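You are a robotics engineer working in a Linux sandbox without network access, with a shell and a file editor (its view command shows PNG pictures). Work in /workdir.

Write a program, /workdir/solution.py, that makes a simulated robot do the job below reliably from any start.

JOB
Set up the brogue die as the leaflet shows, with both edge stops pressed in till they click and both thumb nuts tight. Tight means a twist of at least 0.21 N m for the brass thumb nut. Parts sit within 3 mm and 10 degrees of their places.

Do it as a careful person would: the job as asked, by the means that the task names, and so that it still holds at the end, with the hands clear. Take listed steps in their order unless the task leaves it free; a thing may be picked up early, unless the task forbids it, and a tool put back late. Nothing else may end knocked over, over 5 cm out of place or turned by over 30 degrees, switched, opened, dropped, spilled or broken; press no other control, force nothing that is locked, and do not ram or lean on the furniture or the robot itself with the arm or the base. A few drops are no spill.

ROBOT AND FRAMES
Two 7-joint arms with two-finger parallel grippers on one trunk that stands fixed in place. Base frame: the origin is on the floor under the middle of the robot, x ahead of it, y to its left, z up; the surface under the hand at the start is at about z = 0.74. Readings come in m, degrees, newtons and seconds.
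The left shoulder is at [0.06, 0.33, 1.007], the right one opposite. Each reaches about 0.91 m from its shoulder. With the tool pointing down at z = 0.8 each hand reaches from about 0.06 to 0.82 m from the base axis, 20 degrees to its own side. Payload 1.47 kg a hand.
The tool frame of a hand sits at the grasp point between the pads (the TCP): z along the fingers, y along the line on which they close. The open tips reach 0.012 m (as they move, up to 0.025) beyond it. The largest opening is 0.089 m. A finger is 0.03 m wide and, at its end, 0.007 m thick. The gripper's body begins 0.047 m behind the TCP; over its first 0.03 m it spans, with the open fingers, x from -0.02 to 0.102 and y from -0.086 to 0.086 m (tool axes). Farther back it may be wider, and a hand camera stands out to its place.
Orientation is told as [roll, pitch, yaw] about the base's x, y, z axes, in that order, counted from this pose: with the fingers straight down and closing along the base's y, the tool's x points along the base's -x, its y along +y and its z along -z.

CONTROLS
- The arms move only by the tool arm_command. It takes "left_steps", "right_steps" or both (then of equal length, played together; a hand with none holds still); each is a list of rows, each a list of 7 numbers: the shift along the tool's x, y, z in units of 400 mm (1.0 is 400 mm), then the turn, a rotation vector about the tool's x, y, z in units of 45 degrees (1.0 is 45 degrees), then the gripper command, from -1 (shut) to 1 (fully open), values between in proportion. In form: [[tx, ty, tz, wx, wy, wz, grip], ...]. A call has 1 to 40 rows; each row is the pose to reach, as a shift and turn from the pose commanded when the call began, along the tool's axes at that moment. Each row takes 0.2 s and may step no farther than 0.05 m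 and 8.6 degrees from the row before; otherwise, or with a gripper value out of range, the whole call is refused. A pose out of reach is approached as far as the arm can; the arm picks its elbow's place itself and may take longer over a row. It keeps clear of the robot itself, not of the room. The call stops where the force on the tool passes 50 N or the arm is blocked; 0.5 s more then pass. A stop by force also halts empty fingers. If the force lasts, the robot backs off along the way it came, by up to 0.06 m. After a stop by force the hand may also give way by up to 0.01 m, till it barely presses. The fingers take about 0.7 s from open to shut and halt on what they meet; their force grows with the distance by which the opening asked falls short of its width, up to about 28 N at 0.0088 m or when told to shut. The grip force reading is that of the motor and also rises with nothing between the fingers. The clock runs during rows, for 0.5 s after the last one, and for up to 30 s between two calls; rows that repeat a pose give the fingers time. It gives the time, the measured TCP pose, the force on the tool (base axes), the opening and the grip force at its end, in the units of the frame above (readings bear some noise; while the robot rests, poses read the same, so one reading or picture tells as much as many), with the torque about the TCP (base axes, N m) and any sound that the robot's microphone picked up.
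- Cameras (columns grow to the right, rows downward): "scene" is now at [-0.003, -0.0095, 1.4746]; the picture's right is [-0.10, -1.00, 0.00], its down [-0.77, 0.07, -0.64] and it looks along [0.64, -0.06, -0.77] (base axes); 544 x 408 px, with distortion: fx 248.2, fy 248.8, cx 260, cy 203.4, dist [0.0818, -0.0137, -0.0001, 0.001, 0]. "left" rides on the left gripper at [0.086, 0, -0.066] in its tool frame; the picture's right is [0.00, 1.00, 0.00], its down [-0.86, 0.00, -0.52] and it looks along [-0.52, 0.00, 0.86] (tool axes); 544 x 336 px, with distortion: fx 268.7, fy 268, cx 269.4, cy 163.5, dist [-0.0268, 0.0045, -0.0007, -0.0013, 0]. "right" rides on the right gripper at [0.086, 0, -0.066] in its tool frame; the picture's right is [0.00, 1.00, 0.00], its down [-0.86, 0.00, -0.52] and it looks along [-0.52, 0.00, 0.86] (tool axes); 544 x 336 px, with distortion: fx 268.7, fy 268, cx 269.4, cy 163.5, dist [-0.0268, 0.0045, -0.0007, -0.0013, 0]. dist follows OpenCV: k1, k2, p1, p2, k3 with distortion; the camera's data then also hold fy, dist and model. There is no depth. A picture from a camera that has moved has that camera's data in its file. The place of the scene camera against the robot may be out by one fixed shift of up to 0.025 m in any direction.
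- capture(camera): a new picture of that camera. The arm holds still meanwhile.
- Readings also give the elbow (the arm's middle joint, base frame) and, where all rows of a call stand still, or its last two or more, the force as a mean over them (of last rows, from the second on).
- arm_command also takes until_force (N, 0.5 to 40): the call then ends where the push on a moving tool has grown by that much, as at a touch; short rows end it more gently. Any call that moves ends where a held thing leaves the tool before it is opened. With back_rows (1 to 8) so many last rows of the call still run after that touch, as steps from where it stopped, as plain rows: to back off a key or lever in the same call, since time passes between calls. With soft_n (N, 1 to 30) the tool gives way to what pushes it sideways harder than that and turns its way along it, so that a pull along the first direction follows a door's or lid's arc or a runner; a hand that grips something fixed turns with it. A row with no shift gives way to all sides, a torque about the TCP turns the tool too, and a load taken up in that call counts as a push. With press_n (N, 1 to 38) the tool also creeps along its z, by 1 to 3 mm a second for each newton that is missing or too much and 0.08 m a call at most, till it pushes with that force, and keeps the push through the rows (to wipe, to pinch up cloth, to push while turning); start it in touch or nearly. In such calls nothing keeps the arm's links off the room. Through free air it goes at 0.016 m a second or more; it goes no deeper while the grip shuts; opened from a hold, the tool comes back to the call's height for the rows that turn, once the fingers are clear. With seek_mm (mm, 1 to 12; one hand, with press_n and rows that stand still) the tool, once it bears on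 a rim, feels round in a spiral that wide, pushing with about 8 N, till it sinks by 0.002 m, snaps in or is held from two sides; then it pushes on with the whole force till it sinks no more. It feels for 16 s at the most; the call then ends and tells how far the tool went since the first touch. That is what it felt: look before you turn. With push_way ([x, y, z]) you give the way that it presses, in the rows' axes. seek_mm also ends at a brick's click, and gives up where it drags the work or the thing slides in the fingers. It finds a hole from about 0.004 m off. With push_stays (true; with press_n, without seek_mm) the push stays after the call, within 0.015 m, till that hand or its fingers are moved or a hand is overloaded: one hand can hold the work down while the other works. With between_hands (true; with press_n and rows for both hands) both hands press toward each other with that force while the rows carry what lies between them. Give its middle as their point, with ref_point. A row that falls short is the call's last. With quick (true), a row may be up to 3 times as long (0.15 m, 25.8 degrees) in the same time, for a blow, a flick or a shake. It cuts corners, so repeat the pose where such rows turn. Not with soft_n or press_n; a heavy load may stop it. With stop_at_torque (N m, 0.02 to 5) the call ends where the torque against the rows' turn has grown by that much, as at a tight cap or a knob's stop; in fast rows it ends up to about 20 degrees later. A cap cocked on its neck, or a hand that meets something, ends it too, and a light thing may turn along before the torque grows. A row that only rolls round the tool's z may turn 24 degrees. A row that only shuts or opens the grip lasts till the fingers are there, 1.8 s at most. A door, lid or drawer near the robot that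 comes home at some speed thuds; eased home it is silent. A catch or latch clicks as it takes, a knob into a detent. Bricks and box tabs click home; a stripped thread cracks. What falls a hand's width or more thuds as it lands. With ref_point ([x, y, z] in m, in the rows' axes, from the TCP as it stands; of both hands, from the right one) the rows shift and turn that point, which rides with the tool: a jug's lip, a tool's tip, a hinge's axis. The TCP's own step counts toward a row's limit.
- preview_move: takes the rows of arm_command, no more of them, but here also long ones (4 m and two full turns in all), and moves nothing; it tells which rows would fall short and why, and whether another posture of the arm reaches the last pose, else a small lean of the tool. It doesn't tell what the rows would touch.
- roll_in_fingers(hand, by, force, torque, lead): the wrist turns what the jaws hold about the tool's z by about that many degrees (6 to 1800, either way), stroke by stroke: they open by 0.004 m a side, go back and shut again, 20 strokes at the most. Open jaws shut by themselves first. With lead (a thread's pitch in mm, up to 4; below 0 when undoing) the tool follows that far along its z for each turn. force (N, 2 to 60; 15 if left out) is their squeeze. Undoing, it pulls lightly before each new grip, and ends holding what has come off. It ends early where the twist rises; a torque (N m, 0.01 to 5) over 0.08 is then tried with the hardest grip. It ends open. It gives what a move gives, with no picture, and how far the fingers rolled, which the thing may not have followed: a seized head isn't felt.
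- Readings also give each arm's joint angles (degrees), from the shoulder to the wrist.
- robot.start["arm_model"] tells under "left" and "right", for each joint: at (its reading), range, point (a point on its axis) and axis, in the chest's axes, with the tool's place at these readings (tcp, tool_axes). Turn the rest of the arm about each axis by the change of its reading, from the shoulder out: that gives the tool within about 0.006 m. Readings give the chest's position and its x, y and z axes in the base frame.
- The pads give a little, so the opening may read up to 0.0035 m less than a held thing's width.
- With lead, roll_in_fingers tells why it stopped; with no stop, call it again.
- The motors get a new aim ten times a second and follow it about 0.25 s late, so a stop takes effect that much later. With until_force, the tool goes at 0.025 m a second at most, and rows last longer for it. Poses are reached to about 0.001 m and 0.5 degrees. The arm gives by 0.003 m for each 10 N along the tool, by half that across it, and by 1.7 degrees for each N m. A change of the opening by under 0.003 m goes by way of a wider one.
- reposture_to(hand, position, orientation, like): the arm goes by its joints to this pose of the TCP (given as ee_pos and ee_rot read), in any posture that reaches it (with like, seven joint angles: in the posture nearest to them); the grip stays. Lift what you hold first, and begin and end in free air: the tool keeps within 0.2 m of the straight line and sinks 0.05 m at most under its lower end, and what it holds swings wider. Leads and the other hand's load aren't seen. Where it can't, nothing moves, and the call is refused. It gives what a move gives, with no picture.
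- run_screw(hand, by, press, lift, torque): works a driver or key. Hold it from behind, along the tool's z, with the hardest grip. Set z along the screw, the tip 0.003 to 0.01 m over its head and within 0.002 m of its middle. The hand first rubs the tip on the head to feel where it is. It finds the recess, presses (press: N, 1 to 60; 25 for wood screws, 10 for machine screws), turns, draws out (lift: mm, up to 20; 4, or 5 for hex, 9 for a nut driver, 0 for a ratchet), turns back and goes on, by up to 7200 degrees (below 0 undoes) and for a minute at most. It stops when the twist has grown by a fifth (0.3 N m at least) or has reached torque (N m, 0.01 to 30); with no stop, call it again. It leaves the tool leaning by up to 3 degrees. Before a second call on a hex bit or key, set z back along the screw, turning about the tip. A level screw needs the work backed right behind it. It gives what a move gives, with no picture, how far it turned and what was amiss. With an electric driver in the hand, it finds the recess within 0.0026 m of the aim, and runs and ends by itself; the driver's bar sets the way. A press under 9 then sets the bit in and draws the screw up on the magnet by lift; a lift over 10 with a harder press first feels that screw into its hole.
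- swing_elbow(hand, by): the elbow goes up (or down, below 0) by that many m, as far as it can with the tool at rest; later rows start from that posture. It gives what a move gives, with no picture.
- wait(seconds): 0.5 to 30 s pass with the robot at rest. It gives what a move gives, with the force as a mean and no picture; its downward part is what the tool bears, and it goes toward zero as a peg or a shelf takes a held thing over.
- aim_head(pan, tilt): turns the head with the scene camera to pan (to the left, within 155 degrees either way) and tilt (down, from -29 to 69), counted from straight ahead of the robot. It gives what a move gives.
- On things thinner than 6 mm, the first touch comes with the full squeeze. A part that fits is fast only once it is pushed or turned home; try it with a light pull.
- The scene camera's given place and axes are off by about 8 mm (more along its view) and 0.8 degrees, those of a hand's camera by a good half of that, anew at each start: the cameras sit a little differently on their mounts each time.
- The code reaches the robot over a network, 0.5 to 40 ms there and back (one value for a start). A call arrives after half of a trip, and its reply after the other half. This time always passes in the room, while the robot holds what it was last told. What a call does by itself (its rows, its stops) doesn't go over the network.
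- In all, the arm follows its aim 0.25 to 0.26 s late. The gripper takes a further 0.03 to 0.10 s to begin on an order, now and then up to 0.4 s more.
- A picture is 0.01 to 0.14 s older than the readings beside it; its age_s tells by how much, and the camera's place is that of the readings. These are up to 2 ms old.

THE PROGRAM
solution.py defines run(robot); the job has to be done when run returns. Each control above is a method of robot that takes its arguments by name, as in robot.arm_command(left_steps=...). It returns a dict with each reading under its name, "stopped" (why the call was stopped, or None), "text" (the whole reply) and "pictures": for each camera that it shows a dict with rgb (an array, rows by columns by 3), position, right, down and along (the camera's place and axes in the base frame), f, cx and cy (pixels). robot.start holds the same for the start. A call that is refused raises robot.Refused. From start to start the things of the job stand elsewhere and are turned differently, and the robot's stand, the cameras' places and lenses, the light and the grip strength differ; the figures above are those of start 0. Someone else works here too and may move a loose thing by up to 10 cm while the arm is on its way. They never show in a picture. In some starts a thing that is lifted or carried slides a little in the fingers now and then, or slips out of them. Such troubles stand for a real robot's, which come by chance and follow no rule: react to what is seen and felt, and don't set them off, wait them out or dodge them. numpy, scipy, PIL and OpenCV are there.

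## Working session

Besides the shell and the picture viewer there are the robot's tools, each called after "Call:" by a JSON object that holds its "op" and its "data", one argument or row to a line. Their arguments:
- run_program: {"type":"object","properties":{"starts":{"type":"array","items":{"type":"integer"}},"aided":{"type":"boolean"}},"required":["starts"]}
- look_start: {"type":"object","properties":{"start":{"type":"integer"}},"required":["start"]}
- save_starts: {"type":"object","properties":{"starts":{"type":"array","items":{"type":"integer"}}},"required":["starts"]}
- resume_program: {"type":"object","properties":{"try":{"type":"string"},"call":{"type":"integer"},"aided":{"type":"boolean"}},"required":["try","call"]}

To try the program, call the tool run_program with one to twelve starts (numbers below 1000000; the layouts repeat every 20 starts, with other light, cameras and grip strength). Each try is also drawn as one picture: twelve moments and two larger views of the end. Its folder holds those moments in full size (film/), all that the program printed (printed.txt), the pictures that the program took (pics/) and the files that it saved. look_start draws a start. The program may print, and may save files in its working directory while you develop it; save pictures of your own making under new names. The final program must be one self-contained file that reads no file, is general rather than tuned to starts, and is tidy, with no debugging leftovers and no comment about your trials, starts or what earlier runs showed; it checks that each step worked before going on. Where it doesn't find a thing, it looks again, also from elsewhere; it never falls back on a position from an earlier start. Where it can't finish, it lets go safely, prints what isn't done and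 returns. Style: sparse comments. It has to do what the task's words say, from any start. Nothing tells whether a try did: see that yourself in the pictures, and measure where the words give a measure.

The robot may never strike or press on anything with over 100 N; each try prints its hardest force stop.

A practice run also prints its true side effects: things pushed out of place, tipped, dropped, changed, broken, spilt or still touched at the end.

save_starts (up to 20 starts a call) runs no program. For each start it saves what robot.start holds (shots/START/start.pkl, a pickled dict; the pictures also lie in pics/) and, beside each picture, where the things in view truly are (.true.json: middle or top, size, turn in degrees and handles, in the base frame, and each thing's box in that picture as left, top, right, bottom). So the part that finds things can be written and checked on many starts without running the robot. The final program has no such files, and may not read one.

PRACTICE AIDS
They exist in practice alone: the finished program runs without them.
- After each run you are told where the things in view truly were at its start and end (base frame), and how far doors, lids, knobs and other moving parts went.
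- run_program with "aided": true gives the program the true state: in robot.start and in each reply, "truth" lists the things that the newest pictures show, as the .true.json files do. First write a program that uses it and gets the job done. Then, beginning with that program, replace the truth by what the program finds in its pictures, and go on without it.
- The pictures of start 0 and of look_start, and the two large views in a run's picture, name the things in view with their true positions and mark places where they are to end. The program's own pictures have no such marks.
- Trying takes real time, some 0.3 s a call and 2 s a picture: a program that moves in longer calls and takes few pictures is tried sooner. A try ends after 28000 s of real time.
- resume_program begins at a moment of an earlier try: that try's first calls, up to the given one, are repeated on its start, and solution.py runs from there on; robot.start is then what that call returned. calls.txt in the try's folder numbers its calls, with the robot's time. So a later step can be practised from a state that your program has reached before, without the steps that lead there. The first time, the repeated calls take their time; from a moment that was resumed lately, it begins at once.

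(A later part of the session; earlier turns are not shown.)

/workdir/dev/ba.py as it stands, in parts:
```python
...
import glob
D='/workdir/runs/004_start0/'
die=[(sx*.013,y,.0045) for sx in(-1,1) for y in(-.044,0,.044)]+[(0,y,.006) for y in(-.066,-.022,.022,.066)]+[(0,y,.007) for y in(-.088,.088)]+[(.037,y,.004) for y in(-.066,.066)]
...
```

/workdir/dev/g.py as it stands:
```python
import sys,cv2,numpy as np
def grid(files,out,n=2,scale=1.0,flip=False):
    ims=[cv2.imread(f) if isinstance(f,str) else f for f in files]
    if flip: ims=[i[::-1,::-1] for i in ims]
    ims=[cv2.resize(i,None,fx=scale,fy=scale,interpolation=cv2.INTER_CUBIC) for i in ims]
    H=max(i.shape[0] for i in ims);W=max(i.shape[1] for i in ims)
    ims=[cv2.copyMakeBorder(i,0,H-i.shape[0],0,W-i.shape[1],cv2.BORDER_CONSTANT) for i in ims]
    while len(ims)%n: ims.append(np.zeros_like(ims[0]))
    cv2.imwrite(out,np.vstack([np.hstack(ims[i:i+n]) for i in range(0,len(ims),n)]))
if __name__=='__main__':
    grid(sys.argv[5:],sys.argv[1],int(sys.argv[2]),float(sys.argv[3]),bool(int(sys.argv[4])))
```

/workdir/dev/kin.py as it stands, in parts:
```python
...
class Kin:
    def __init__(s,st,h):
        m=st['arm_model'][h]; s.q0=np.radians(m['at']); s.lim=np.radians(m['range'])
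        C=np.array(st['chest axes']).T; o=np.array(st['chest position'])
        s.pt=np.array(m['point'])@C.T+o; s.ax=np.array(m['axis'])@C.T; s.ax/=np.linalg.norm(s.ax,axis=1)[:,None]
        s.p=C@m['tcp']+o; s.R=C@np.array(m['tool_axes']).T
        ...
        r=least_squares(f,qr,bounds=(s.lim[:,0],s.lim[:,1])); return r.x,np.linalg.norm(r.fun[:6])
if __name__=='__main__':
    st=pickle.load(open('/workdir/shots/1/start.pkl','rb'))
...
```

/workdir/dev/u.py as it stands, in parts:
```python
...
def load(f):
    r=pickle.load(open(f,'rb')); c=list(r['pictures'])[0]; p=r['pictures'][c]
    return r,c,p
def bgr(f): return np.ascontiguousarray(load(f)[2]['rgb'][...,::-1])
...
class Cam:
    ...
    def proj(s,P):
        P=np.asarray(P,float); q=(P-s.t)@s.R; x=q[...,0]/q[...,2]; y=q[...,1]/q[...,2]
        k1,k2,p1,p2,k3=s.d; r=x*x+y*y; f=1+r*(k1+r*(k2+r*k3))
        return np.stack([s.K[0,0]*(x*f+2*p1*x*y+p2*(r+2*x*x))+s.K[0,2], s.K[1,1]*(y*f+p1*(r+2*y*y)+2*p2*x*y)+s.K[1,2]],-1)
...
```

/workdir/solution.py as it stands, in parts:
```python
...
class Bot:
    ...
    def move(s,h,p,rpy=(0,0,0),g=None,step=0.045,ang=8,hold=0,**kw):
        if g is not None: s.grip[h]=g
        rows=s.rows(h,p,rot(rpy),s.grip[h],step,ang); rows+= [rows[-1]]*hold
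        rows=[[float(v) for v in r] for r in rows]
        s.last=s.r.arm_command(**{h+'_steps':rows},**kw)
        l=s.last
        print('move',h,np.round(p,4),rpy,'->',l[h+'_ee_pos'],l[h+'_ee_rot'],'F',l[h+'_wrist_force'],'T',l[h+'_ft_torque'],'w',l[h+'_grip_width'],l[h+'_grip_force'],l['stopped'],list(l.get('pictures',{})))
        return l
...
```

Call:
{"op": "run_program", "data": {
  "starts": [0],
  "aided": true
}}

```text
start 0: the program ran to its end; ended at 49 s after 24 calls; force stops 0; side effects: none; picture: runs/006_start0/film.png
truly, at the start (base frame, m): large punch middle [0.54, 0.244, 0.778], turned -90.0 degrees; large punch middle [0.595, 0.2, 0.778], turned -90.0 degrees; large punch middle [0.65, 0.288, 0.778], turned -90.0 degrees; large punch middle [0.65, 0.156, 0.778], turned -90.0 degrees; small punch middle [0.54, 0.288, 0.778], turned -90.0 degrees; small punch middle [0.54, 0.2, 0.778], turned -90.0 degrees; small punch middle [0.595, 0.244, 0.778], turned -90.0 degrees; small punch middle [0.595, 0.156, 0.778], turned -90.0 degrees; small punch middle [0.65, 0.244, 0.778], turned -90.0 degrees; small punch middle [0.65, 0.2, 0.778], turned -90.0 degrees; diamond punch middle [0.54, 0.156, 0.778], turned -90.0 degrees; diamond punch middle [0.595, 0.288, 0.778], turned -90.0 degrees; blue stripper plate middle [0.515, -0.03, 0.768], turned -90.0 degrees; red rubber spring middle [0.482, -0.297, 0.768], turned 78.0 degrees; brass thumb nut middle [0.515, -0.194, 0.762], turned 61.0 degrees; yellow edge stop middle [0.68, -0.258, 0.781], turned -90.0 degrees
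truly, at the end (base frame, m): large punch middle [0.54, 0.244, 0.778], turned -90.0 degrees; large punch middle [0.595, 0.2, 0.778], turned -90.0 degrees; large punch middle [0.65, 0.288, 0.778], turned -90.0 degrees; large punch middle [0.65, 0.156, 0.778], turned -90.0 degrees; small punch middle [0.54, 0.288, 0.778], turned -90.0 degrees; small punch middle [0.54, 0.2, 0.778], turned -90.0 degrees; small punch middle [0.595, 0.244, 0.778], turned -90.0 degrees; small punch middle [0.595, 0.156, 0.778], turned -90.0 degrees; small punch middle [0.65, 0.244, 0.778], turned -90.0 degrees; small punch middle [0.65, 0.2, 0.778], turned -90.0 degrees; diamond punch middle [0.54, 0.156, 0.778], turned -90.0 degrees; diamond punch middle [0.595, 0.288, 0.778], turned -90.0 degrees; blue stripper plate middle [0.515, -0.03, 0.768], turned -90.0 degrees; red rubber spring middle [0.482, -0.297, 0.768], turned 78.0 degrees; brass thumb nut middle [0.515, -0.194, 0.762], turned 61.0 degrees; brass thumb nut middle [0.427, -0.267, 0.748], turned -122.0 degrees
01, 0.03] w 0.089 0.1 None []
left [-5.7, 15.2, 27.3, 114.8, -8.9, 52.0, 26.1] [0.1818, 0.3173, 1.2762] [0.5413, 0.1558, 0.8799] [-0.1, 0.0, 179.8] 28.0
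move left [0.62 0.   0.88] (0, 0, 180) -> [0.6207, 0.0012, 0.8813] [-0.1, 0.0, 179.9] F [0.6, -0.2, -0.3] T [0.02, 0.02, 0.02] w 0.089 0.2 None []
left [13.0, 43.2, 26.5, 73.1, -19.3, 68.0, 40.3] [0.2801, 0.2506, 1.1905] [0.6207, 0.0012, 0.8813] [-0.1, 0.0, 179.9] 30.1
move left [0.54  0.156 0.88 ] (0, 0, 180) -> [0.5383, 0.1567, 0.8791] [0.2, -0.2, 179.9] F [0.2, -0.5, -0.5] T [-0.02, -0.02, 0.03] w 0.089 0.0 None []
left [-7.2, 14.9, 28.7, 115.5, -8.7, 51.9, 26.0] [0.184, 0.3199, 1.2802] [0.5383, 0.1567, 0.8791] [0.2, -0.2, 179.9] 32.2
move left [0.62 0.   0.88] (0, 0, 180) -> [0.621, -0.0016, 0.879] [0.1, -0.1, -179.8] F [-0.4, -0.2, -0.5] T [-0.01, 0.0, 0.0] w 0.089 0.0 None []
left [14.0, 43.4, 25.3, 72.7, -18.3, 67.7, 40.2] [0.2846, 0.2502, 1.1882] [0.621, -0.0016, 0.879] [0.1, -0.1, -179.8] 33.9
move left [0.54  0.156 0.88 ] (0, 0, 180) -> [0.5395, 0.1554, 0.8794] [0.1, 0.2, -179.9] F [-0.6, 0.8, -0.3] T [-0.03, 0.01, -0.01] w 0.089 0.1 None []
left [-7.9, 15.1, 29.7, 115.4, -9.4, 51.6, 26.9] [0.1859, 0.3206, 1.2785] [0.5395, 0.1554, 0.8794] [0.1, 0.2, -179.9] 35.2
move left [0.5 0.  0.9] (0, 0, 135) -> [0.5001, 0.001, 0.9011] [-0.3, -0.1, 135.0] F [1.2, -0.9, -0.4] T [0.0, -0.04, 0.0] w 0.0094 0.1 None []
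move right [ 0.42 -0.2   0.95] (0, 0, 90) -> [0.419, -0.2006, 0.9493] [0.0, 0.2, 90.0] F [-0.6, 0.3, 0.4] T [0.03, 0.0, -0.01] w 0.089 0.1 None []
right [-1.1, -16.7, 19.7, 136.1, 6.2, 59.8, 104.7] [0.0255, -0.3088, 1.302] [0.419, -0.2006, 0.9493] [0.0, 0.2, 90.0] 41.2
move right [ 0.42 -0.15  0.93] (0, -50, 90) -> [0.4202, -0.149, 0.9306] [-0.4, -49.9, 90.6] F [0.1, 1.5, -0.6] T [-0.04, 0.01, 0.0] w 0.089 0.2 None []
right [5.3, -10.5, -1.5, 144.4, 60.5, 60.9, 54.9] [0.0571, -0.3322, 1.3017] [0.4202, -0.149, 0.9306] [-0.4, -49.9, 90.6] 43.2
move right [ 0.5   -0.06   0.925] (0, -55, 90) -> [0.4998, -0.0602, 0.9254] [0.4, -55.2, 89.7] F [-0.3, 0.2, 0.7] T [0.01, 0.02, 0.0] w 0.089 0.1 None []
right [10.5, 8.0, 3.3, 127.1, 71.1, 57.0, 55.1] [0.152, -0.3105, 1.2902] [0.4998, -0.0602, 0.9254] [0.4, -55.2, 89.7] 44.3
move left [0.5 0.  0.9] (0, 0, 180) -> [0.4998, -0.0002, 0.9002] [0.0, -0.2, -179.9] F [-0.2, 0.4, -0.8] T [0.01, -0.02, -0.01] w 0.0094 0.0 None []
move left [0.5 0.  0.9] (0, 0, 90) -> [0.5031, 0.0025, 0.9014] [0.3, 1.0, 90.5] F [3.3, 5.3, 2.5] T [-0.6, 0.17, 0.35] w 0.0094 0.1 None []
```

```bash
cd /workdir; grep -v ^move runs/006_start0/printed.txt | head -12; python3 -c "
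import sys; sys.path.insert(0,'dev')
from u import *
D='runs/006_start0/'
def side(f,corr,p0,ax,res=0.0002):
    c=Cam(load(f)[2],corr)
    A,Z=np.meshgrid(np.arange(-.05,.05,res),np.arange(.06,-.04,-res))
    P=np.array(p0)+A[...,None]*np.array(ax)+Z[...,None]*[0,0,1]
    uv=c.proj(P).astype(np.float32); im=cv2.remap(c.rgb,uv[...,0],uv[...,1],cv2.INTER_CUBIC)
    im=(255*(im/255.)**0.5).astype(np.uint8)[...,::-1].copy()
    for k in range(0,500,50): im[k,::4]=(0,0,255); im[::4,k]=(0,0,255)
    return im
cr=np.r_[.00141,.00119,-.00662,np.radians([.294,.505,.308])]
grid([side(D+'F1.pkl',cr,[.4998-.002,-.0002-.0115,.9002],[1,0,0]),side(D+'F2.pkl',cr,[.5031-.002,.0025-.014,.9014],[1,0,0]),bgr(D+'F1.pkl')[::-1,::-1],bgr(D+'F2.pkl')[::-1,::-1]],'dev/v.png',2,1.3,False)
"
```

```text
left [94.4, -44.9, -67.4, 109.0, -40.9, 91.3, -146.4] [0.1232, 0.5194, 1.2307] [0.4995, 0.3307, 1.05] [0.1, -0.3, 0.1] 0.9
left [0.9, -7.6, -0.8, 111.6, -0.3, 76.1, 0.3] [0.0746, 0.3301, 1.3038] [0.4999, 0.3297, 1.0495] [-0.1, -0.1, -180.0] 4.5
right [36.4, -9.3, -33.6, 111.5, -5.1, 76.5, -175.7] [0.0729, -0.3569, 1.3034] [0.4997, -0.3298, 1.0507] [0.1, 0.1, 0.1] 6.3
right [5.9, -7.7, -5.6, 111.7, -0.7, 76.0, 0.9] [0.0736, -0.3333, 1.3023] [0.4996, -0.3299, 1.0499] [0.0, -0.1, 179.7] 10.4
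left [4.6, 3.3, 14.0, 138.2, -46.0, 13.9, 61.2] [0.1273, 0.3116, 1.2977] [0.5407, 0.1549, 0.8818] [0.0, 30.1, -179.8] 12.2
left [-19.4, 24.5, 18.2, 114.0, -21.8, 13.4, 15.4] [0.2214, 0.3707, 1.255] [0.6991, 0.337, 0.8776] [0.2, 30.0, -179.8] 14.7
left [45.7, 63.5, 0.5, 45.6, -38.9, 47.9, 66.5] [0.2583, 0.1253, 1.0898] [0.6831, -0.1949, 0.8815] [-0.1, 39.8, 179.9] 17.6
left [23.1, 3.8, -4.7, 138.4, -44.8, 12.5, 60.2] [0.1283, 0.306, 1.295] [0.5419, 0.1554, 0.8781] [0.0, 30.1, 179.9] 20.1
left [45.2, 64.7, 1.9, 43.4, -39.7, 49.0, 66.3] [0.2618, 0.1253, 1.0818] [0.6847, -0.1968, 0.8822] [0.1, 39.7, -179.8] 22.4
left [27.1, 64.1, 28.0, 51.8, -32.5, 34.2, 8.9] [0.3018, 0.1782, 1.0954] [0.6851, -0.2163, 0.8786] [-0.3, 35.3, 134.8] 24.9
left [-5.7, 15.2, 27.3, 114.8, -8.9, 52.0, 26.1] [0.1818, 0.3173, 1.2762] [0.5413, 0.1558, 0.8799] [-0.1, 0.0, 179.8] 28.0
left [13.0, 43.2, 26.5, 73.1, -19.3, 68.0, 40.3] [0.2801, 0.2506, 1.1905] [0.6207, 0.0012, 0.8813] [-0.1, 0.0, 179.9] 30.1
```

View /workdir/dev/v.png

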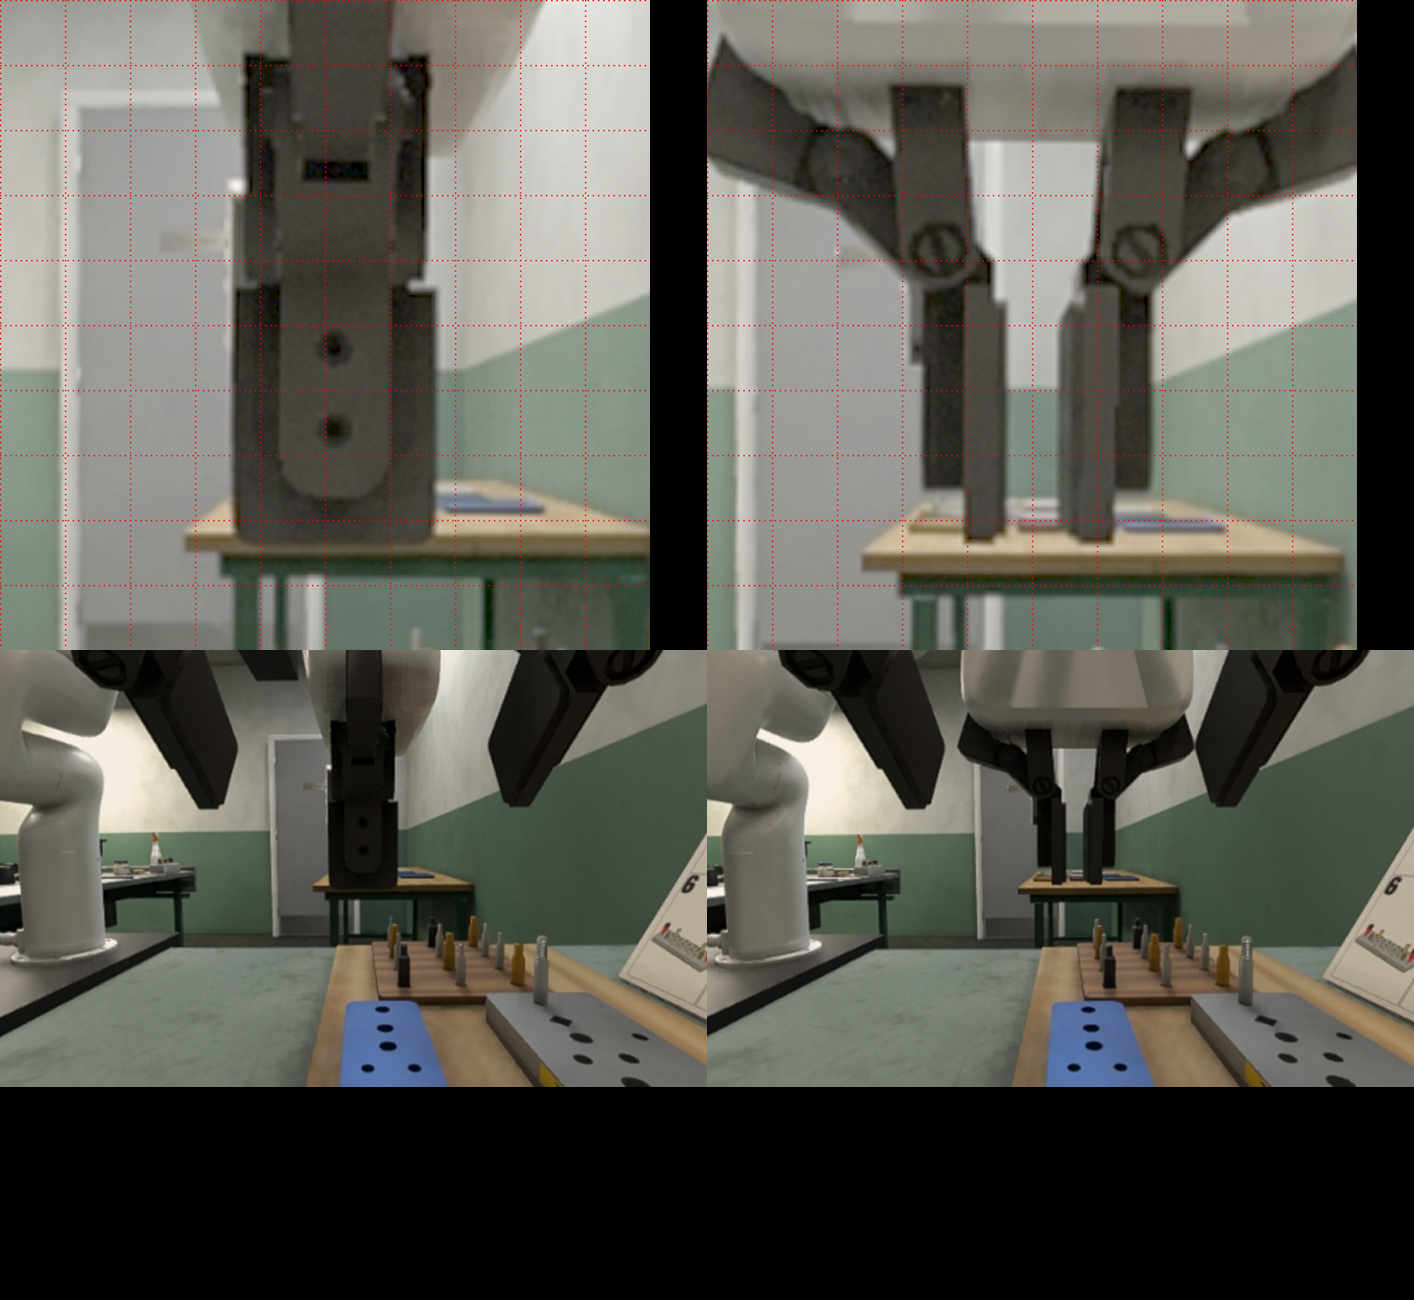

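```bash
cd /workdir; cat > dev/prof.py <<'E'
from u import *
CR=np.r_[.00141,.00119,-.00662,np.radians([.294,.505,.308])]; SR=np.array([-1.1,.62,.58])*1e-3
CL=np.r_[.00049,.00207,-.00216,np.radians([-.53,-.023,.443])]; SL=np.array([1.0,-.49,.59])*1e-3
def side(f,p0,z0,z1,w=0.02,res=0.0001):
    r,h,p=load(f); c=Cam(p,CR if h=='right' else CL); p0=np.r_[p0,0]+(SR if h=='right' else SL)
    d=p0-c.t; ax=np.cross(d,[0,0,1]); ax/=np.linalg.norm(ax)
    A,Z=np.meshgrid(np.arange(-w,w,res),np.arange(z1,z0,-res))
    P=np.array(p0)+A[...,None]*np.array(ax)+Z[...,None]*[0,0,1]
    uv=c.proj(P).astype(np.float32); im=cv2.remap(c.rgb,uv[...,0],uv[...,1],cv2.INTER_CUBIC)
    im=(255*(im/255.)**0.7).astype(np.uint8)[...,::-1].copy()
    for k in range(0,im.shape[0],50):
        im[k,::6]=(0,0,255); cv2.putText(im,'%.0f'%((z1-k*res)*1000),(2,k),0,.4,(255,255,255))
    for k in range(0,im.shape[1],50): im[::6,k]=(0,0,255)
    return im
if __name__=='__main__':
    A='/workdir/runs/003_start0/';B='/workdir/runs/004_start0/'
    grid([side(A+'p1.pkl',p,.75,.81) for p in ((.595,.2),(.595,.244),(.595,.288),(.54,.2))]+[side(B+'R16.pkl',(.635,-.145),.775,.835),side(B+'R16.pkl',(.68,-.258),.755,.815),side(B+'R16.pkl',(.515,-.194),.735,.795),side(B+'R17.pkl',(.482,-.297),.735,.795)],'/workdir/dev/v.png',4,1,False)
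E
cd dev; python3 prof.py
```

```text
(no output)
```

View /workdir/dev/v.png

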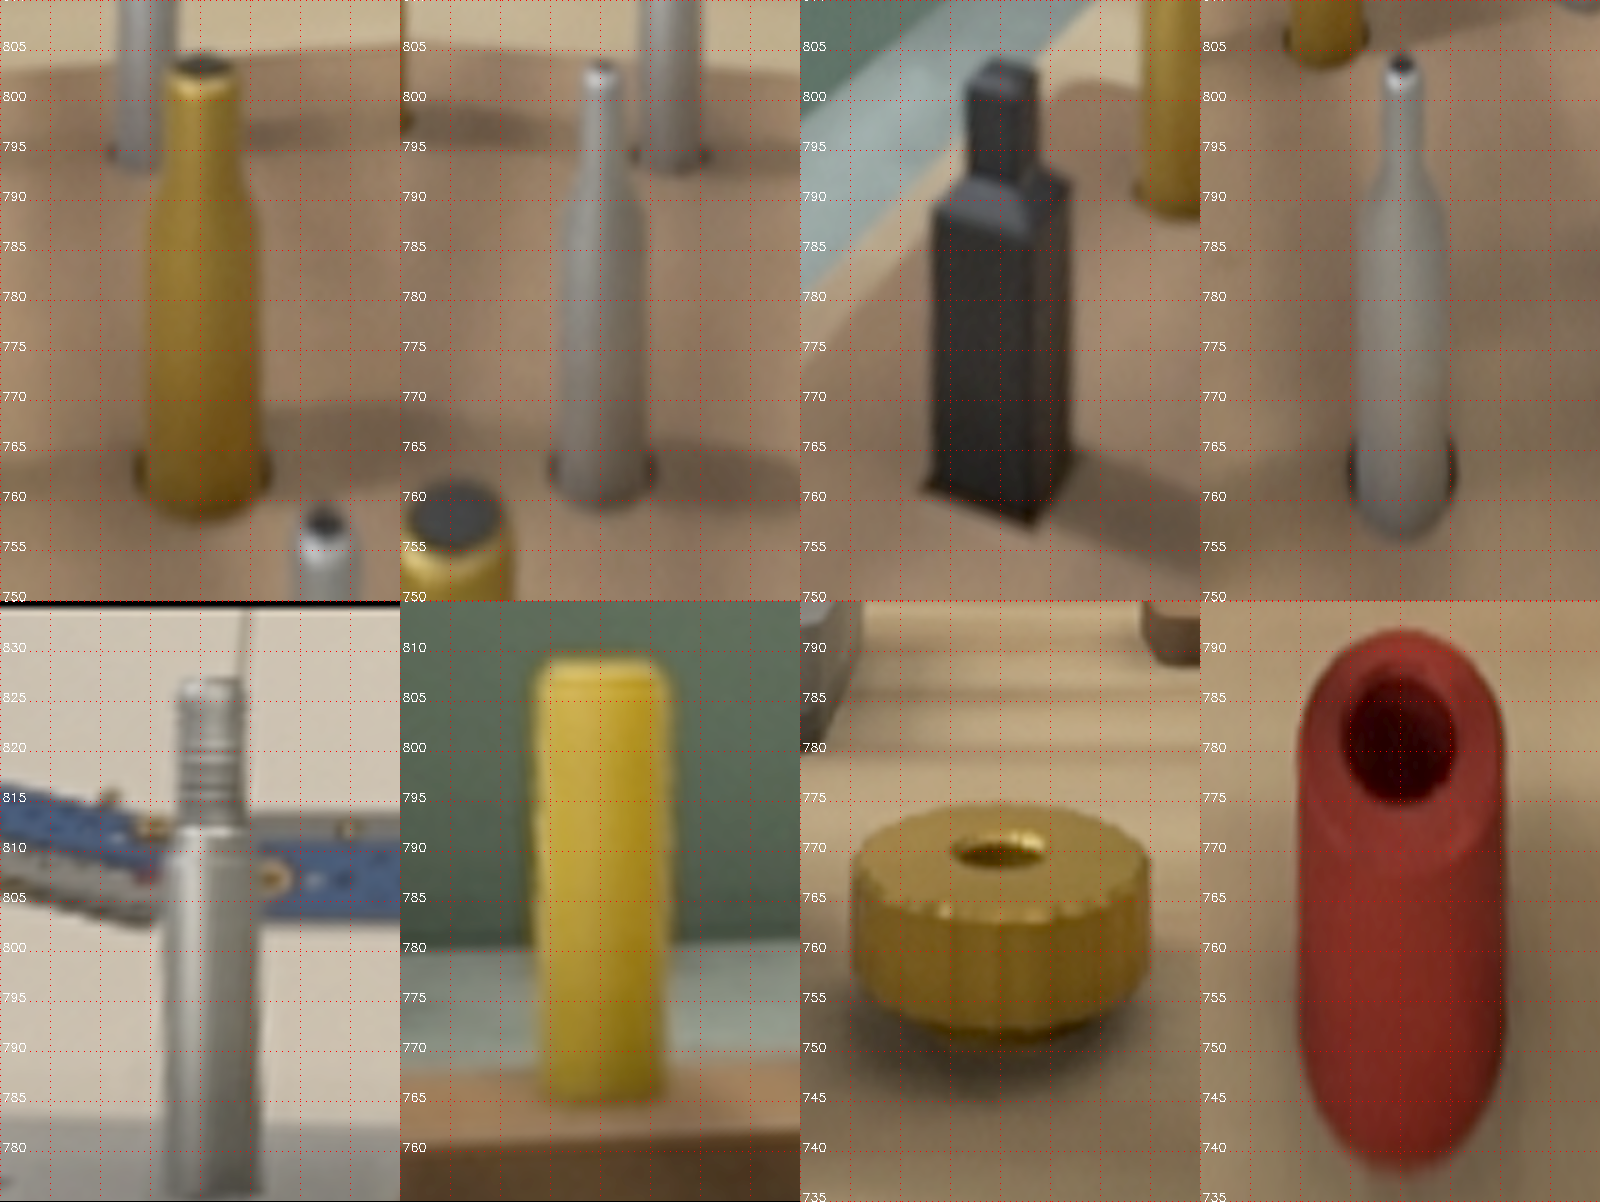

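```bash
mkdir -p /workdir/src; cd /workdir/src; cat > a_head.py <<'E'
"""Sets up the brogue die as its leaflet shows: punches, edge stops, springs, stripper plate, thumb nuts."""
from itertools import permutations

import cv2
import numpy as np
from scipy.optimize import least_squares
from scipy.spatial.transform import Rotation

MM = 1e-3
UP = np.array([0.0, 0.0, 1.0])
OPEN = 0.089
BENCH_Z = 0.74

# The kit in mm, from the middle of the die's top face; x points away from the robot.
SMALL_HOLES = [(x, y) for x in (13, -13) for y in (-44, 0, 44)]
LARGE_HOLES = [(0, y) for y in (-66, -22, 22, 66)]
DIAMOND_HOLES = [(0, -88), (0, 88)]
STOP_HOLES = [(37, -66), (37, 66)]
STUDS = [(0, -115), (0, 115)]
DIE_PATTERN = np.array([(*p, 0, r) for holes, r in ((SMALL_HOLES, 4.6), (LARGE_HOLES, 6.1), (STOP_HOLES, 4.0))
                        for p in holes]) * MM
PLATE_PATTERN = np.array([(*p, 0, r) for holes, r in ((SMALL_HOLES, 3.5), (LARGE_HOLES, 5.3), (DIAMOND_HOLES, 5.6),
                                                      (STUDS, 5.3)) for p in holes]) * MM


class Failed(Exception):
    """A step that could not be done."""


def unit(v):
    return np.asarray(v, float) / np.linalg.norm(v)


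def turn(axis, degrees):
    return Rotation.from_rotvec(unit(axis) * degrees, degrees=True).as_matrix()


def wrap(degrees, period=360):
    return (degrees + period / 2) % period - period / 2


def bearing(v):
    return np.degrees(np.arctan2(v[1], v[0]))


def tool(heading, lean=0.0):
    """Tool axes with the camera towards `heading` and the fingers leaning that way from straight down."""
    return turn(UP, heading) @ turn([0, 1, 0], -lean) @ np.diag([1.0, -1.0, -1.0])


class Frame:
    """A level frame."""

    def __init__(self, origin, yaw):
        self.origin, self.yaw = np.array(origin, float), float(yaw)
        self.axes = turn(UP, yaw)

    def world(self, points):
        return self.origin + np.asarray(points) @ self.axes.T

    def local(self, points):
        return (np.asarray(points) - self.origin) @ self.axes

    def at(self, x, y, z=0.0):
        return self.world(np.array([x, y, z]) * MM)


E
cat > b_view.py <<'E'
class View:
    """A picture with its camera; `mount` is the camera's shift and turn from its given place."""

    def __init__(self, picture, mount=np.zeros(6)):
        self.rgb = np.asarray(picture["rgb"])
        u, _, v = np.linalg.svd(np.array([picture[k] for k in ("right", "down", "along")], float).T)
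        self.given = np.array(picture["position"], float), u @ v
        self.matrix = np.array([[picture["f"], 0, picture["cx"]],
                                [0, picture.get("fy", picture["f"]), picture["cy"]], [0, 0, 1.0]])
        self.dist = np.array(picture.get("dist", np.zeros(5)), float)
        self.remount(mount)

    def remount(self, mount):
        position, axes = self.given
        self.position = position + axes @ mount[:3]
        self.axes = axes @ Rotation.from_rotvec(mount[3:]).as_matrix()
        return self

    def pixels(self, points):
        q = (np.asarray(points, float) - self.position) @ self.axes
        depth = np.maximum(q[..., 2], 1e-3)
        x, y = np.clip(q[..., 0] / depth, -1.7, 1.7), np.clip(q[..., 1] / depth, -1.3, 1.3)
        k1, k2, p1, p2, k3 = self.dist
        r = x * x + y * y
        gain = 1 + r * (k1 + r * (k2 + r * k3))
        x, y = x * gain + 2 * p1 * x * y + p2 * (r + 2 * x * x), y * gain + p1 * (r + 2 * y * y) + 2 * p2 * x * y
        return np.stack([x, y], -1) * np.diag(self.matrix)[:2] + self.matrix[:2, 2]

    def rays(self, pixels):
        flat = cv2.undistortPoints(np.asarray(pixels, float).reshape(-1, 1, 2), self.matrix, self.dist)[:, 0]
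        return np.c_[flat, np.ones(len(flat))] @ self.axes.T

    def on_level(self, pixels, z):
        rays = self.rays(pixels)
        return self.position + rays * (z - self.position[2]) / np.minimum(rays[:, 2:], -1e-3)

    def sees(self, points, margin=3):
        pixels = self.pixels(points)
        return np.all((pixels > margin) & (pixels < np.array(self.rgb.shape[1::-1]) - 1 - margin), -1)

    def sample(self, points, image=None):
        """Colours (or values of `image`) at a two-dimensional array of points."""
        image = self.rgb.astype(np.float32) if image is None else image
        return cv2.remap(image, self.pixels(points).astype(np.float32), None, cv2.INTER_CUBIC)


def is_blue(rgb):
    rgb = np.asarray(rgb, float)
    return (rgb[..., 2] > 1.5 * rgb[..., 0] + 8) & (rgb[..., 2] > 1.2 * rgb[..., 1])


def find_pattern(view, pattern, z, blue):
    """Rough frame of the hole pattern in a level face that is blue, or is not."""
    grey = view.rgb.max(2).astype(np.float32)
    middle = view.on_level(view.matrix[:2, 2], z)[0]
    steps = np.arange(-400, 400) * MM
    grid = middle + np.stack(np.meshgrid(steps, steps, [0.0], indexing="ij"), -1)[:, :, 0]
    top = cv2.GaussianBlur(view.sample(grid, grey), (0, 0), 0.8)
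    face = cv2.morphologyEx(top, cv2.MORPH_CLOSE, cv2.getStructuringElement(cv2.MORPH_ELLIPSE, (19, 19)))
    dark = (top < 0.72 * face) & (face > 30) & view.sees(grid)
    _, _, stats, centres = cv2.connectedComponentsWithStats(dark.astype(np.uint8))
    keep = (stats[:, 4] > 15) & (stats[:, 4] < 220) & (stats[:, 4] > 0.45 * stats[:, 2] * stats[:, 3])
    spots = middle + np.c_[centres[keep][:, ::-1] - 400, np.zeros(keep.sum())] * MM
    if len(spots) < 7:
        return None
    around = np.array([turn(UP, a)[:, 0] * 9 * MM for a in range(0, 360, 45)])
    spots = spots[is_blue(np.median(view.sample(spots[:, None] + around), 1)) == blue]
    best, best_score = None, 6.0
    for a, b in permutations(spots, 2):
        if abs(np.linalg.norm(b - a) - 44 * MM) > 3 * MM:
            continue
        for y in (-44, 0, 44):
            frame = Frame((a + b) / 2 - unit(b - a) * y * MM, bearing(b - a) - 90)
            gaps = np.linalg.norm(frame.world(pattern[:, :3])[:, None] - spots, axis=2).min(1)
            score = np.maximum(0, 1 - (gaps / (5 * MM)) ** 2).sum() + 0.01 * frame.axes[0, 0]
            if score > best_score:
                best, best_score = frame, score
    return best


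def hole_centre(view, grey, centre, radius, reach):
    """The middle of the level round hole near `centre`, from its rim; None where it is not seen whole."""
    angles = np.linspace(0, 2 * np.pi, 32, endpoint=False)
    spokes = np.c_[np.cos(angles), np.sin(angles), np.zeros(32)]
    design = np.c_[spokes[:, :2], np.ones(32)]
    for span in (min(reach + MM, radius - 0.5 * MM), 1.5 * MM):
        radii = np.arange(radius - span, radius + span, 0.1 * MM)
        points = centre + spokes[:, None] * radii[None, :, None]
        if not view.sees(points).all():
            return None
        profile = view.sample(points, grey)
        rise = np.gradient(cv2.GaussianBlur(profile, (15, 1), 2.5), axis=1)
        rim, good = radii[rise.argmax(1)], rise.max(1) > 0.25 * np.median(rise.max(1))
        for _ in range(4):
            if good.sum() < 20:
                return None
            fit = np.linalg.lstsq(design[good], rim[good], rcond=None)[0]
            miss = np.abs(design @ fit - rim)
            good &= miss < max(0.3 * MM, 2.5 * np.median(miss))
        centre = centre + [fit[0], fit[1], 0]
    clear = np.median(profile[:, 0]) < 0.8 * np.median(profile[:, -1])
    if clear and (miss < 0.5 * MM).sum() >= 24 and abs(fit[2] - radius) < 0.7 * MM:
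        return centre
    return None


def measure_holes(view, frame, pattern, reach=1.5 * MM):
    """Pattern points that are seen as open holes, and their pixels."""
    grey = view.rgb.max(2).astype(np.float32)
    found = [(hole[:3], hole_centre(view, grey, frame.world(hole[:3]), hole[3], reach)) for hole in pattern]
    found = [(point, view.pixels(centre)) for point, centre in found if centre is not None]
    return np.array([p for p, _ in found]).reshape(-1, 3), np.array([q for _, q in found]).reshape(-1, 2)


def refit(view, frame, pattern, reach=2 * MM, least=4):
    """The frame, shifted and turned at its height to fit the holes that this view shows."""
    for span in (reach, MM):
        points, pixels = measure_holes(view, frame, pattern, span)
        if len(points) < least:
            return None
        seen = view.on_level(pixels, frame.origin[2])

        def moved(v):
            return Frame(frame.origin + [v[0] * MM, v[1] * MM, 0], frame.yaw + v[2])

        fit = least_squares(lambda v: np.r_[((moved(v).world(points) - seen)[:, :2] / MM).ravel(), 0.3 * v[2]],
                            np.zeros(3), loss="soft_l1", f_scale=0.2)
        frame = moved(fit.x)
    return frame


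def solve_mount(views, frames, patterns):
    """The camera's mount error, and the frames of the patterns that it saw from several poses."""
    mount, count = np.zeros(6), len(frames)

    def unpack(v):
        shifts = v[6:6 + 4 * count].reshape(-1, 4)
        return (np.r_[v[:3] * MM, np.radians(v[3:6])],
                [Frame(f.origin + s[:3] * MM, f.yaw + s[3]) for f, s in zip(frames, shifts)],
                v[6 + 4 * count:].reshape(-1, 3))

    def misses(v, sightings):
        mount, placed, jitter = unpack(v)
        parts = [v[:3] / 40, v[3:6] / 8, v[6:6 + 4 * count] / 1000, jitter.ravel() / 2]
        for i, k, points, pixels in sightings:
            parts.append((views[i].remount(mount).pixels(placed[k].world(points) + jitter[i] * MM) - pixels).ravel())
        return np.concatenate(parts)

    v, placed = np.zeros(6 + 4 * count + 3 * len(views)), frames
    for rough in (True, False, False):
        sightings = []
        for i, view in enumerate(views):
            for k, (pattern, blue) in enumerate(patterns):
                guess = placed[k]
                if rough:
                    guess = find_pattern(view, pattern, guess.origin[2], blue)
                    if guess is None or np.linalg.norm(guess.origin - placed[k].origin) > 18 * MM:
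                        continue
                    guess = Frame(guess.origin, placed[k].yaw + wrap(guess.yaw - placed[k].yaw, 180))
                points, pixels = measure_holes(view.remount(mount), guess, pattern, 2 * MM if rough else MM)
                if len(points) >= 3:
                    sightings.append((i, k, points, pixels))
        if len({s[0] for s in sightings}) < 3:
            return None
        fit = least_squares(misses, v, args=(sightings,), loss="soft_l1", f_scale=0.25)
        v = fit.x
        mount, placed, jitter = unpack(v)
    dbg("mount", np.round(v[:6], 2), [(np.round(f.origin * 1e3, 2), round(f.yaw, 2)) for f in placed], "med", round(np.median(np.abs(fit.fun)), 3), [(s[0], s[1], len(s[2])) for s in sightings], "jit", np.round(jitter, 2).tolist())
    return (mount, placed) if np.median(np.abs(fit.fun)) < 0.4 else None


E
cat > c_arm.py <<'E'
class Arm:
    """One arm, moved in the base frame. `aim` is the pose last commanded, from which rows count."""

    def __init__(self, robot, side):
        self.robot, self.side, self.reading = robot, side, robot.start
        self.sign = 1 if side == "left" else -1
        chest = np.array(robot.start["chest axes"]).T
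        self.shoulder = robot.start["chest position"] + chest @ robot.start["arm_model"][side]["point"][0]
        self.mount = np.zeros(6)
        self.die = None
        self.opening = OPEN
        self.aim = self.pose

    @property
    def pose(self):
        angles = Rotation.from_euler("xyz", self.reading[self.side + "_ee_rot"], degrees=True)
        return np.array(self.reading[self.side + "_ee_pos"]), angles.as_matrix() @ np.diag([-1.0, 1.0, -1.0])

    @property
    def width(self):
        return self.reading[self.side + "_grip_width"]

    @property
    def force(self):
        return np.array(self.reading[self.side + "_wrist_force"])

    def stretch(self, position, axes):
        """Distance from the shoulder to the wrist's middle at this pose."""
        offset = position - 0.247 * axes[:, 2] - self.shoulder
        along = offset @ axes[:, 2]
        return np.hypot(along, np.linalg.norm(offset - along * axes[:, 2]) - 0.076)

    def reaches(self, position, axes):
        return self.stretch(position, axes) < 0.636

    def play(self, poses, **options):
        """Runs the poses as rows; False if the arm was stopped or fell short."""
        for first in range(0, len(poses), 40):
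            (origin, axes), rows = self.aim, []
            for position, turned in poses[first:first + 40]:
                spin = Rotation.from_matrix(axes.T @ turned).as_rotvec(degrees=True)
                rows.append(np.r_[(position - origin) @ axes / 0.4, spin / 45, 2 * self.opening / OPEN - 1].tolist())
            self.reading = self.robot.arm_command(**{self.side + "_steps": rows}, **options)
            self.aim = position, turned
            trace(self, len(rows), options)
            slip = Rotation.from_matrix(turned.T @ self.pose[1]).magnitude()
            if self.reading["stopped"] or np.linalg.norm(self.pose[0] - position) > 6 * MM or slip > np.radians(3):
                self.aim = self.pose
                return False
        return True

    def rows(self, waypoints, step=0.045):
        poses, (position, axes) = [], self.aim
        for goal, turned in waypoints:
            spin = Rotation.from_matrix(axes.T @ turned).as_rotvec()
            count = int(max(np.linalg.norm(goal - position) / step, np.degrees(np.linalg.norm(spin)) / 8)) + 1
            poses += [(position + (goal - position) * k / count, axes @ Rotation.from_rotvec(spin * k / count).as_matrix())
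                      for k in range(1, count + 1)]
            position, axes = goal, turned
        return poses

    def move(self, position, axes=None, step=0.045, **options):
        axes = self.aim[1] if axes is None else axes
        return self.play(self.rows([(np.asarray(position, float), axes)], step), **options)

    def shift(self, by, **options):
        return self.move(self.aim[0] + by, **options)

    def settle(self, position, axes, tolerance=0.25 * MM):
        """Comes down onto a pose in short rows, which the arm follows closely, until it reads that pose."""
        for _ in range(4):
            rows = self.rows([(position + 6 * MM * UP, axes)])
            self.play(rows + [rows[-1], (position + 3 * MM * UP, axes), (position, axes)])
            miss = np.linalg.norm((self.pose[0] - position)[:2])
            if miss < tolerance and Rotation.from_matrix(axes.T @ self.pose[1]).magnitude() < np.radians(0.4):
                break
            self.aim = self.pose
        return miss < 3 * MM

    def grip(self, opening):
        self.opening = opening
        self.play([self.aim] * 2)
        return self.width

    def reposture(self, position, axes):
        angles = Rotation.from_matrix(axes @ np.diag([-1.0, 1.0, -1.0])).as_euler("xyz", degrees=True)
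        self.reading = self.robot.reposture_to(hand=self.side, position=list(map(float, position)),
                                               orientation=angles.tolist(), like=[0, 5, 0, 110, 0, 70, 0])
        self.aim = self.pose

    def look(self, name=""):
        picture = self.robot.capture(camera=self.side)["pictures"][self.side]
        keep(self, name, picture)
        return View(picture, self.mount)


E
cat > z_dbg.py <<'E'
import pickle, time
_n = [0]
_calls = [0]
_robot = [None]
def dbg(*a):
    print("  #", *a)
def trace(arm, n, options):
    r, s = arm.reading, arm.side
    extra = [l for l in r["text"].split("\n") if not l.startswith(("left_", "right_", "time_s", "chest", "head"))]
    print("   ", _calls[0], s[0], n, "t%.0f" % r["time_s"], "p", np.round(arm.pose[0] * 1e3, 1), "e", np.round((arm.pose[0] - arm.aim[0]) * 1e3, 1),
          "r", r[s + "_ee_rot"], "F", r[s + "_wrist_force"], "w %.1f/%.1f" % (arm.width * 1e3, arm.opening * 1e3), r[s + "_grip_force"], options or "", extra or "")
def keep(arm, name, picture):
    _n[0] += 1
    print("    pic %03d" % _n[0], name)
    d = dict(picture=picture, side=arm.side, mount=arm.mount, pose=arm.pose, width=arm.width, die=arm.die and (arm.die.origin, arm.die.yaw),
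             poses={a.side: (a.pose, a.width, a.die and (a.die.origin, a.die.yaw)) for a in _arms})
    d["picture"] = dict(picture, rgb=cv2.imencode(".png", picture["rgb"])[1])
    pickle.dump(d, open("v%03d_%s.pkl" % (_n[0], name), "wb"))
_arms = []
class Counted:
    def __init__(s, r): s._r = r; s.start = r.start; s.Refused = r.Refused
    def __getattr__(s, k):
        f = getattr(s._r, k)
        def g(**kw):
            r = f(**kw); _calls[0] += 1
            return r
        return g
E
cat > x1.py <<'E'
def calibrate(arm):
    arm.move([0.50, arm.sign * 0.02 - 0.04, 1.0], tool(0, 25))
    view = arm.look("survey")
    die = find_pattern(view, DIE_PATTERN, BENCH_Z + 36 * MM, False)
    plate = find_pattern(view, PLATE_PATTERN, BENCH_Z + 32 * MM, True)
    dbg(die and (die.origin, die.yaw), plate and (plate.origin, plate.yaw))
    views = [view]
    own = bearing(die.origin - arm.shoulder)
    for x, y, z, heading, lean in ((-30, 0, 90, die.yaw, 40), (-40, 10, 85, own - arm.sign * 35, 35), (-110, 0, 80, own - arm.sign * 80, 10), (-130, 30, 85, own, 10), (-110, 30, 80, own + arm.sign * 75, 15),
                                   (-110, 40, 85, own + arm.sign * 140, 0), (-100, 30, 100, die.yaw + arm.sign * 179, -5)):
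        arm.move(die.at(x, arm.sign * y, z), tool(heading, lean))
        arm.play([arm.aim])
        views.append(arm.look("cal"))
    arm.mount, (arm.die, arm.plate) = solve_mount(views, [die, plate], [(DIE_PATTERN, False), (PLATE_PATTERN, True)])
    arm.move(arm.aim[0] + 0.08 * UP, tool(arm.sign * 60))
    arm.move([0.45, arm.sign * 0.33, 1.0], tool(0))

def pinch(point, axes, inset):
    """TCP at which the fingers' lowest corner is `inset` below the point's level."""
    return None

def run(robot):
    robot = Counted(robot)
    L, R = Arm(robot, "left"), Arm(robot, "right"); _arms.extend([L, R])
    for a in (L, R):
        a.move([0.48, a.sign * 0.33, 1.05])
        a.reposture([0.45, a.sign * 0.33, 1.03], tool(0))
    calibrate(R); calibrate(L)
    D = L.die
    rack = dict(s=[(-95, 230), (-40, 186), (-95, 318), (-40, 274), (15, 230), (15, 274)], l=[(-95, 274), (-40, 230), (15, 186), (15, 318)], d=[(-95, 186), (-40, 318)])
    spot = D.at(-110, 60, 60)
    R.move(R.die.at(-110, -20, 130), tool(-90, -30)) if False else None
    jobs = [("s", rack["s"][i], SMALL_HOLES[i]) for i in range(6)] + [("l", rack["l"][i], LARGE_HOLES[i]) for i in range(4)] + [("d", rack["d"][i], DIAMOND_HOLES[i]) for i in range(2)]
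    errs = [(0, 0), (0.7, 0), (0, 0.7), (1.4, 0), (0, 1.4), (0, 0), (0, 0), (0.7, 0), (0, 1.0), (0, 0), (0, 0), (0, 0)]
    for (kind, src, dst), err in zip(jobs, errs):
        lean = 30
        low = 39.5 if kind == "d" else 24
        dia = dict(s=8.5, l=11.5, d=5.5)[kind]
        def tcp(foot, heading):
            A = tool(heading, lean)
            fwd = turn(UP, heading)[:, 0]
            corner = foot + (low - 1.5) * MM * UP - 2 * MM * fwd
            return corner + A @ np.array([15, 0, -24.5]) * MM, A
        print("PUNCH", kind, src, dst, err)
        p, A = tcp(D.at(*src, -22), D.yaw)
        L.opening = (dia + 10) * MM
        L.move(p + 60 * MM * UP, A)
        L.settle(p + 30 * MM * UP, A)
        L.look("pre")
        L.move(p, step=5 * MM, until_force=5)
        L.grip(0)
        L.look("grasp")
        L.move(p + 75 * MM * UP, step=0.02)
        h = D.yaw + (-45 if kind == "d" else 0)
        q, A = tcp(D.at(dst[0] + err[0], dst[1] + err[1], 0), h)
        L.move(q + 55 * MM * UP, A)
        L.look("carried")
        L.settle(q + 3 * MM * UP, A)
        v = L.look("hover")
        f = refit(v, D, DIE_PATTERN, least=2)
        dbg("local", f and np.round((f.at(*dst) - D.at(*dst)) * 1e3, 2))
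        ok = L.move(q - 9 * MM * UP, step=3 * MM, until_force=3)
        if not ok and L.pose[0][2] > q[2] - 3 * MM:
            L.look("miss")
            L.move(q + 5 * MM * UP, A)
            q, A = tcp(D.at(*dst), h)
            L.settle(q + 3 * MM * UP, A)
            L.move(q - 9 * MM * UP, step=3 * MM, until_force=3)
        if kind == "s": L.move(q - 18 * MM * UP, step=3 * MM, until_force=3)
        L.grip((dia + 3.5) * MM)
        L.move(q + 30 * MM * UP, A, step=0.01)
        L.look("done")
        L.move(q + 60 * MM * UP, A)
    L.move([0.45, 0.33, 1.0], tool(0))
    R.move(R.die.at(-60, 0, 80), tool(179.0, 25)) if False else None
E
cat > ../dev/build.sh <<'E'
cd /workdir/src; cat a_head.py b_view.py c_arm.py z_dbg.py "$@" > ../solution.py
E
sh ../dev/build.sh x1.py
```

```text
(no output)
```

Call:
{"op": "run_program", "data": {
  "starts": [0],
  "aided": true
}}

```text
start 0: the program ran to its end; ended at 430 s after 360 calls; force stops 0; side effects: none; picture: runs/007_start0/film.png
truly, at the start (base frame, m): large punch middle [0.54, 0.244, 0.778], turned -90.0 degrees; large punch middle [0.595, 0.2, 0.778], turned -90.0 degrees; large punch middle [0.65, 0.288, 0.778], turned -90.0 degrees; large punch middle [0.65, 0.156, 0.778], turned -90.0 degrees; small punch middle [0.54, 0.288, 0.778], turned -90.0 degrees; small punch middle [0.54, 0.2, 0.778], turned -90.0 degrees; small punch middle [0.595, 0.244, 0.778], turned -90.0 degrees; small punch middle [0.595, 0.156, 0.778], turned -90.0 degrees; small punch middle [0.65, 0.244, 0.778], turned -90.0 degrees; small punch middle [0.65, 0.2, 0.778], turned -90.0 degrees; diamond punch middle [0.54, 0.156, 0.778], turned -90.0 degrees; diamond punch middle [0.595, 0.288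, 0.778], turned -90.0 degrees; blue stripper plate middle [0.515, -0.03, 0.768], turned -90.0 degrees; red rubber spring middle [0.482, -0.297, 0.768], turned 78.0 degrees; brass thumb nut middle [0.515, -0.194, 0.762], turned 61.0 degrees; yellow edge stop middle [0.68, -0.258, 0.781], turned -90.0 degrees
truly, at the end (base frame, m): large punch middle [0.635, -0.096, 0.786], turned -91.0 degrees; large punch middle [0.635, -0.052, 0.786], turned -92.0 degrees; large punch middle [0.635, 0.036, 0.786], turned -94.0 degrees; large punch middle [0.635, -0.008, 0.786], turned -89.0 degrees; small punch middle [0.648, 0.014, 0.786], turned -95.0 degrees; small punch middle [0.648, -0.074, 0.786], turned -88.0 degrees; small punch middle [0.622, -0.074, 0.786], turned -91.0 degrees; small punch middle [0.648, -0.03, 0.786], turned -94.0 degrees; small punch middle [0.622, 0.014, 0.786], turned -90.0 degrees; small punch middle [0.622, -0.03, 0.786], turned -91.0 degrees; diamond punch middle [0.635, -0.118, 0.786], turned -136.0 degrees; diamond punch middle [0.635, 0.058, 0.786], turned -135.0 degrees; blue stripper plate middle [0.515, -0.03, 0.768], turned -90.0 degrees; red rubber spring middle [0.482, -0.297, 0.768], turned 78.0 degrees; red rubber spring middle [0.728, -0.355, 0.768], turned 0.0 degrees; brass thumb nut middle [0.515, -0.194, 0.762], turned 61.0 degrees
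t joints allow a turn about the tool's z of: [190.0, -250.0]"]
    347 l 4 t417 p [635.2  58.3 845.2] e [-0.1  0.  -0.9] r [0.1, 30.1, 135.1] F [0.6, -0.3, 0.2] w 6.0/0.0 26.9  ["left joints allow a turn about the tool's z of: [190.0, -250.0]"]
    pic 082 hover
  # local [-0.62  0.16  0.  ]
    349 l 5 t418 p [635.9  58.7 841.6] e [0.6 0.4 7.5] r [0.2, 30.1, 135.1] F [-0.5, -0.6, 0.3] w 6.0/0.0 27.1 {'until_force': 3} ["left joints allow a turn about the tool's z of: [190.0, -250.0]", "stopped in row 4 (left hand): the force on the tool changed by as much as was asked; the commanded pose now lies on the row's line, as far along as the tool got"]
    pic 083 miss
    351 l 1 t419 p [634.4  58.  848.4] e [-0.9 -0.3  0.3] r [-0.3, 29.9, 134.8] F [0.4, 0.1, -0.3] w 6.0/0.0 27.1  ["left joints allow a turn about the tool's z of: [190.0, -250.0]"]
    352 l 4 t420 p [634.6  57.2 845.9] e [-0.7 -1.1 -0.2] r [-0.3, 29.9, 134.8] F [1.7, 0.4, -1.0] w 6.0/0.0 27.3  ["left joints allow a turn about the tool's z of: [190.0, -250.0]"]
    353 l 4 t422 p [635.5  58.7 846.3] e [0.2 0.4 0.2] r [0.1, 30.2, 135.1] F [-0.2, -0.8, -1.0] w 6.0/0.0 27.3  ["left joints allow a turn about the tool's z of: [190.0, -250.0]"]
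    354 l 4 t423 p [635.3  58.5 846.5] e [0.  0.2 0.4] r [0.1, 30.2, 135.0] F [0.8, 0.3, -0.9] w 6.0/0.0 27.7  ["left joints allow a turn about the tool's z of: [190.0, -250.0]"]
    355 l 5 t424 p [635.3  58.4 841.5] e [0.  0.1 7.4] r [0.1, 30.2, 135.0] F [-0.3, -0.1, -1.3] w 6.0/0.0 27.3 {'until_force': 3} ["left joints allow a turn about the tool's z of: [190.0, -250.0]", "stopped in row 4 (left hand): the force on the tool changed by as much as was asked; the commanded pose now lies on the row's line, as far along as the tool got"]
    356 l 2 t425 p [635.3  58.4 841.5] e [0. 0. 0.] r [0.1, 30.2, 135.0] F [0.5, 0.0, 0.5] w 7.9/9.0 0.0  ["left joints allow a turn about the tool's z of: [190.0, -250.0]"]
    357 l 4 t427 p [635.4  57.9 873. ] e [ 0.1 -0.4 -0.1] r [-0.4, 29.8, 134.8] F [0.6, 0.1, -0.1] w 7.9/9.0 0.0  ["left joints allow a turn about the tool's z of: [190.0, -240.0]"]
    pic 084 done
    359 l 1 t428 p [635.3  57.6 903.3] e [ 0.  -0.7  0.2] r [-0.2, 29.7, 134.9] F [0.3, 0.4, -0.6] w 7.9/9.0 0.1  ["left joints allow a turn about the tool's z of: [190.0, -240.0]"]
    360 l 8 t430 p [ 448.8  327.6 1001.9] e [-1.2 -2.4  1.9] r [-0.1, 0.1, 179.9] F [-0.7, 0.4, 0.9] w 7.9/9.0 0.1  ["left joints allow a turn about the tool's z of: [230.0, -170.0]"]
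```

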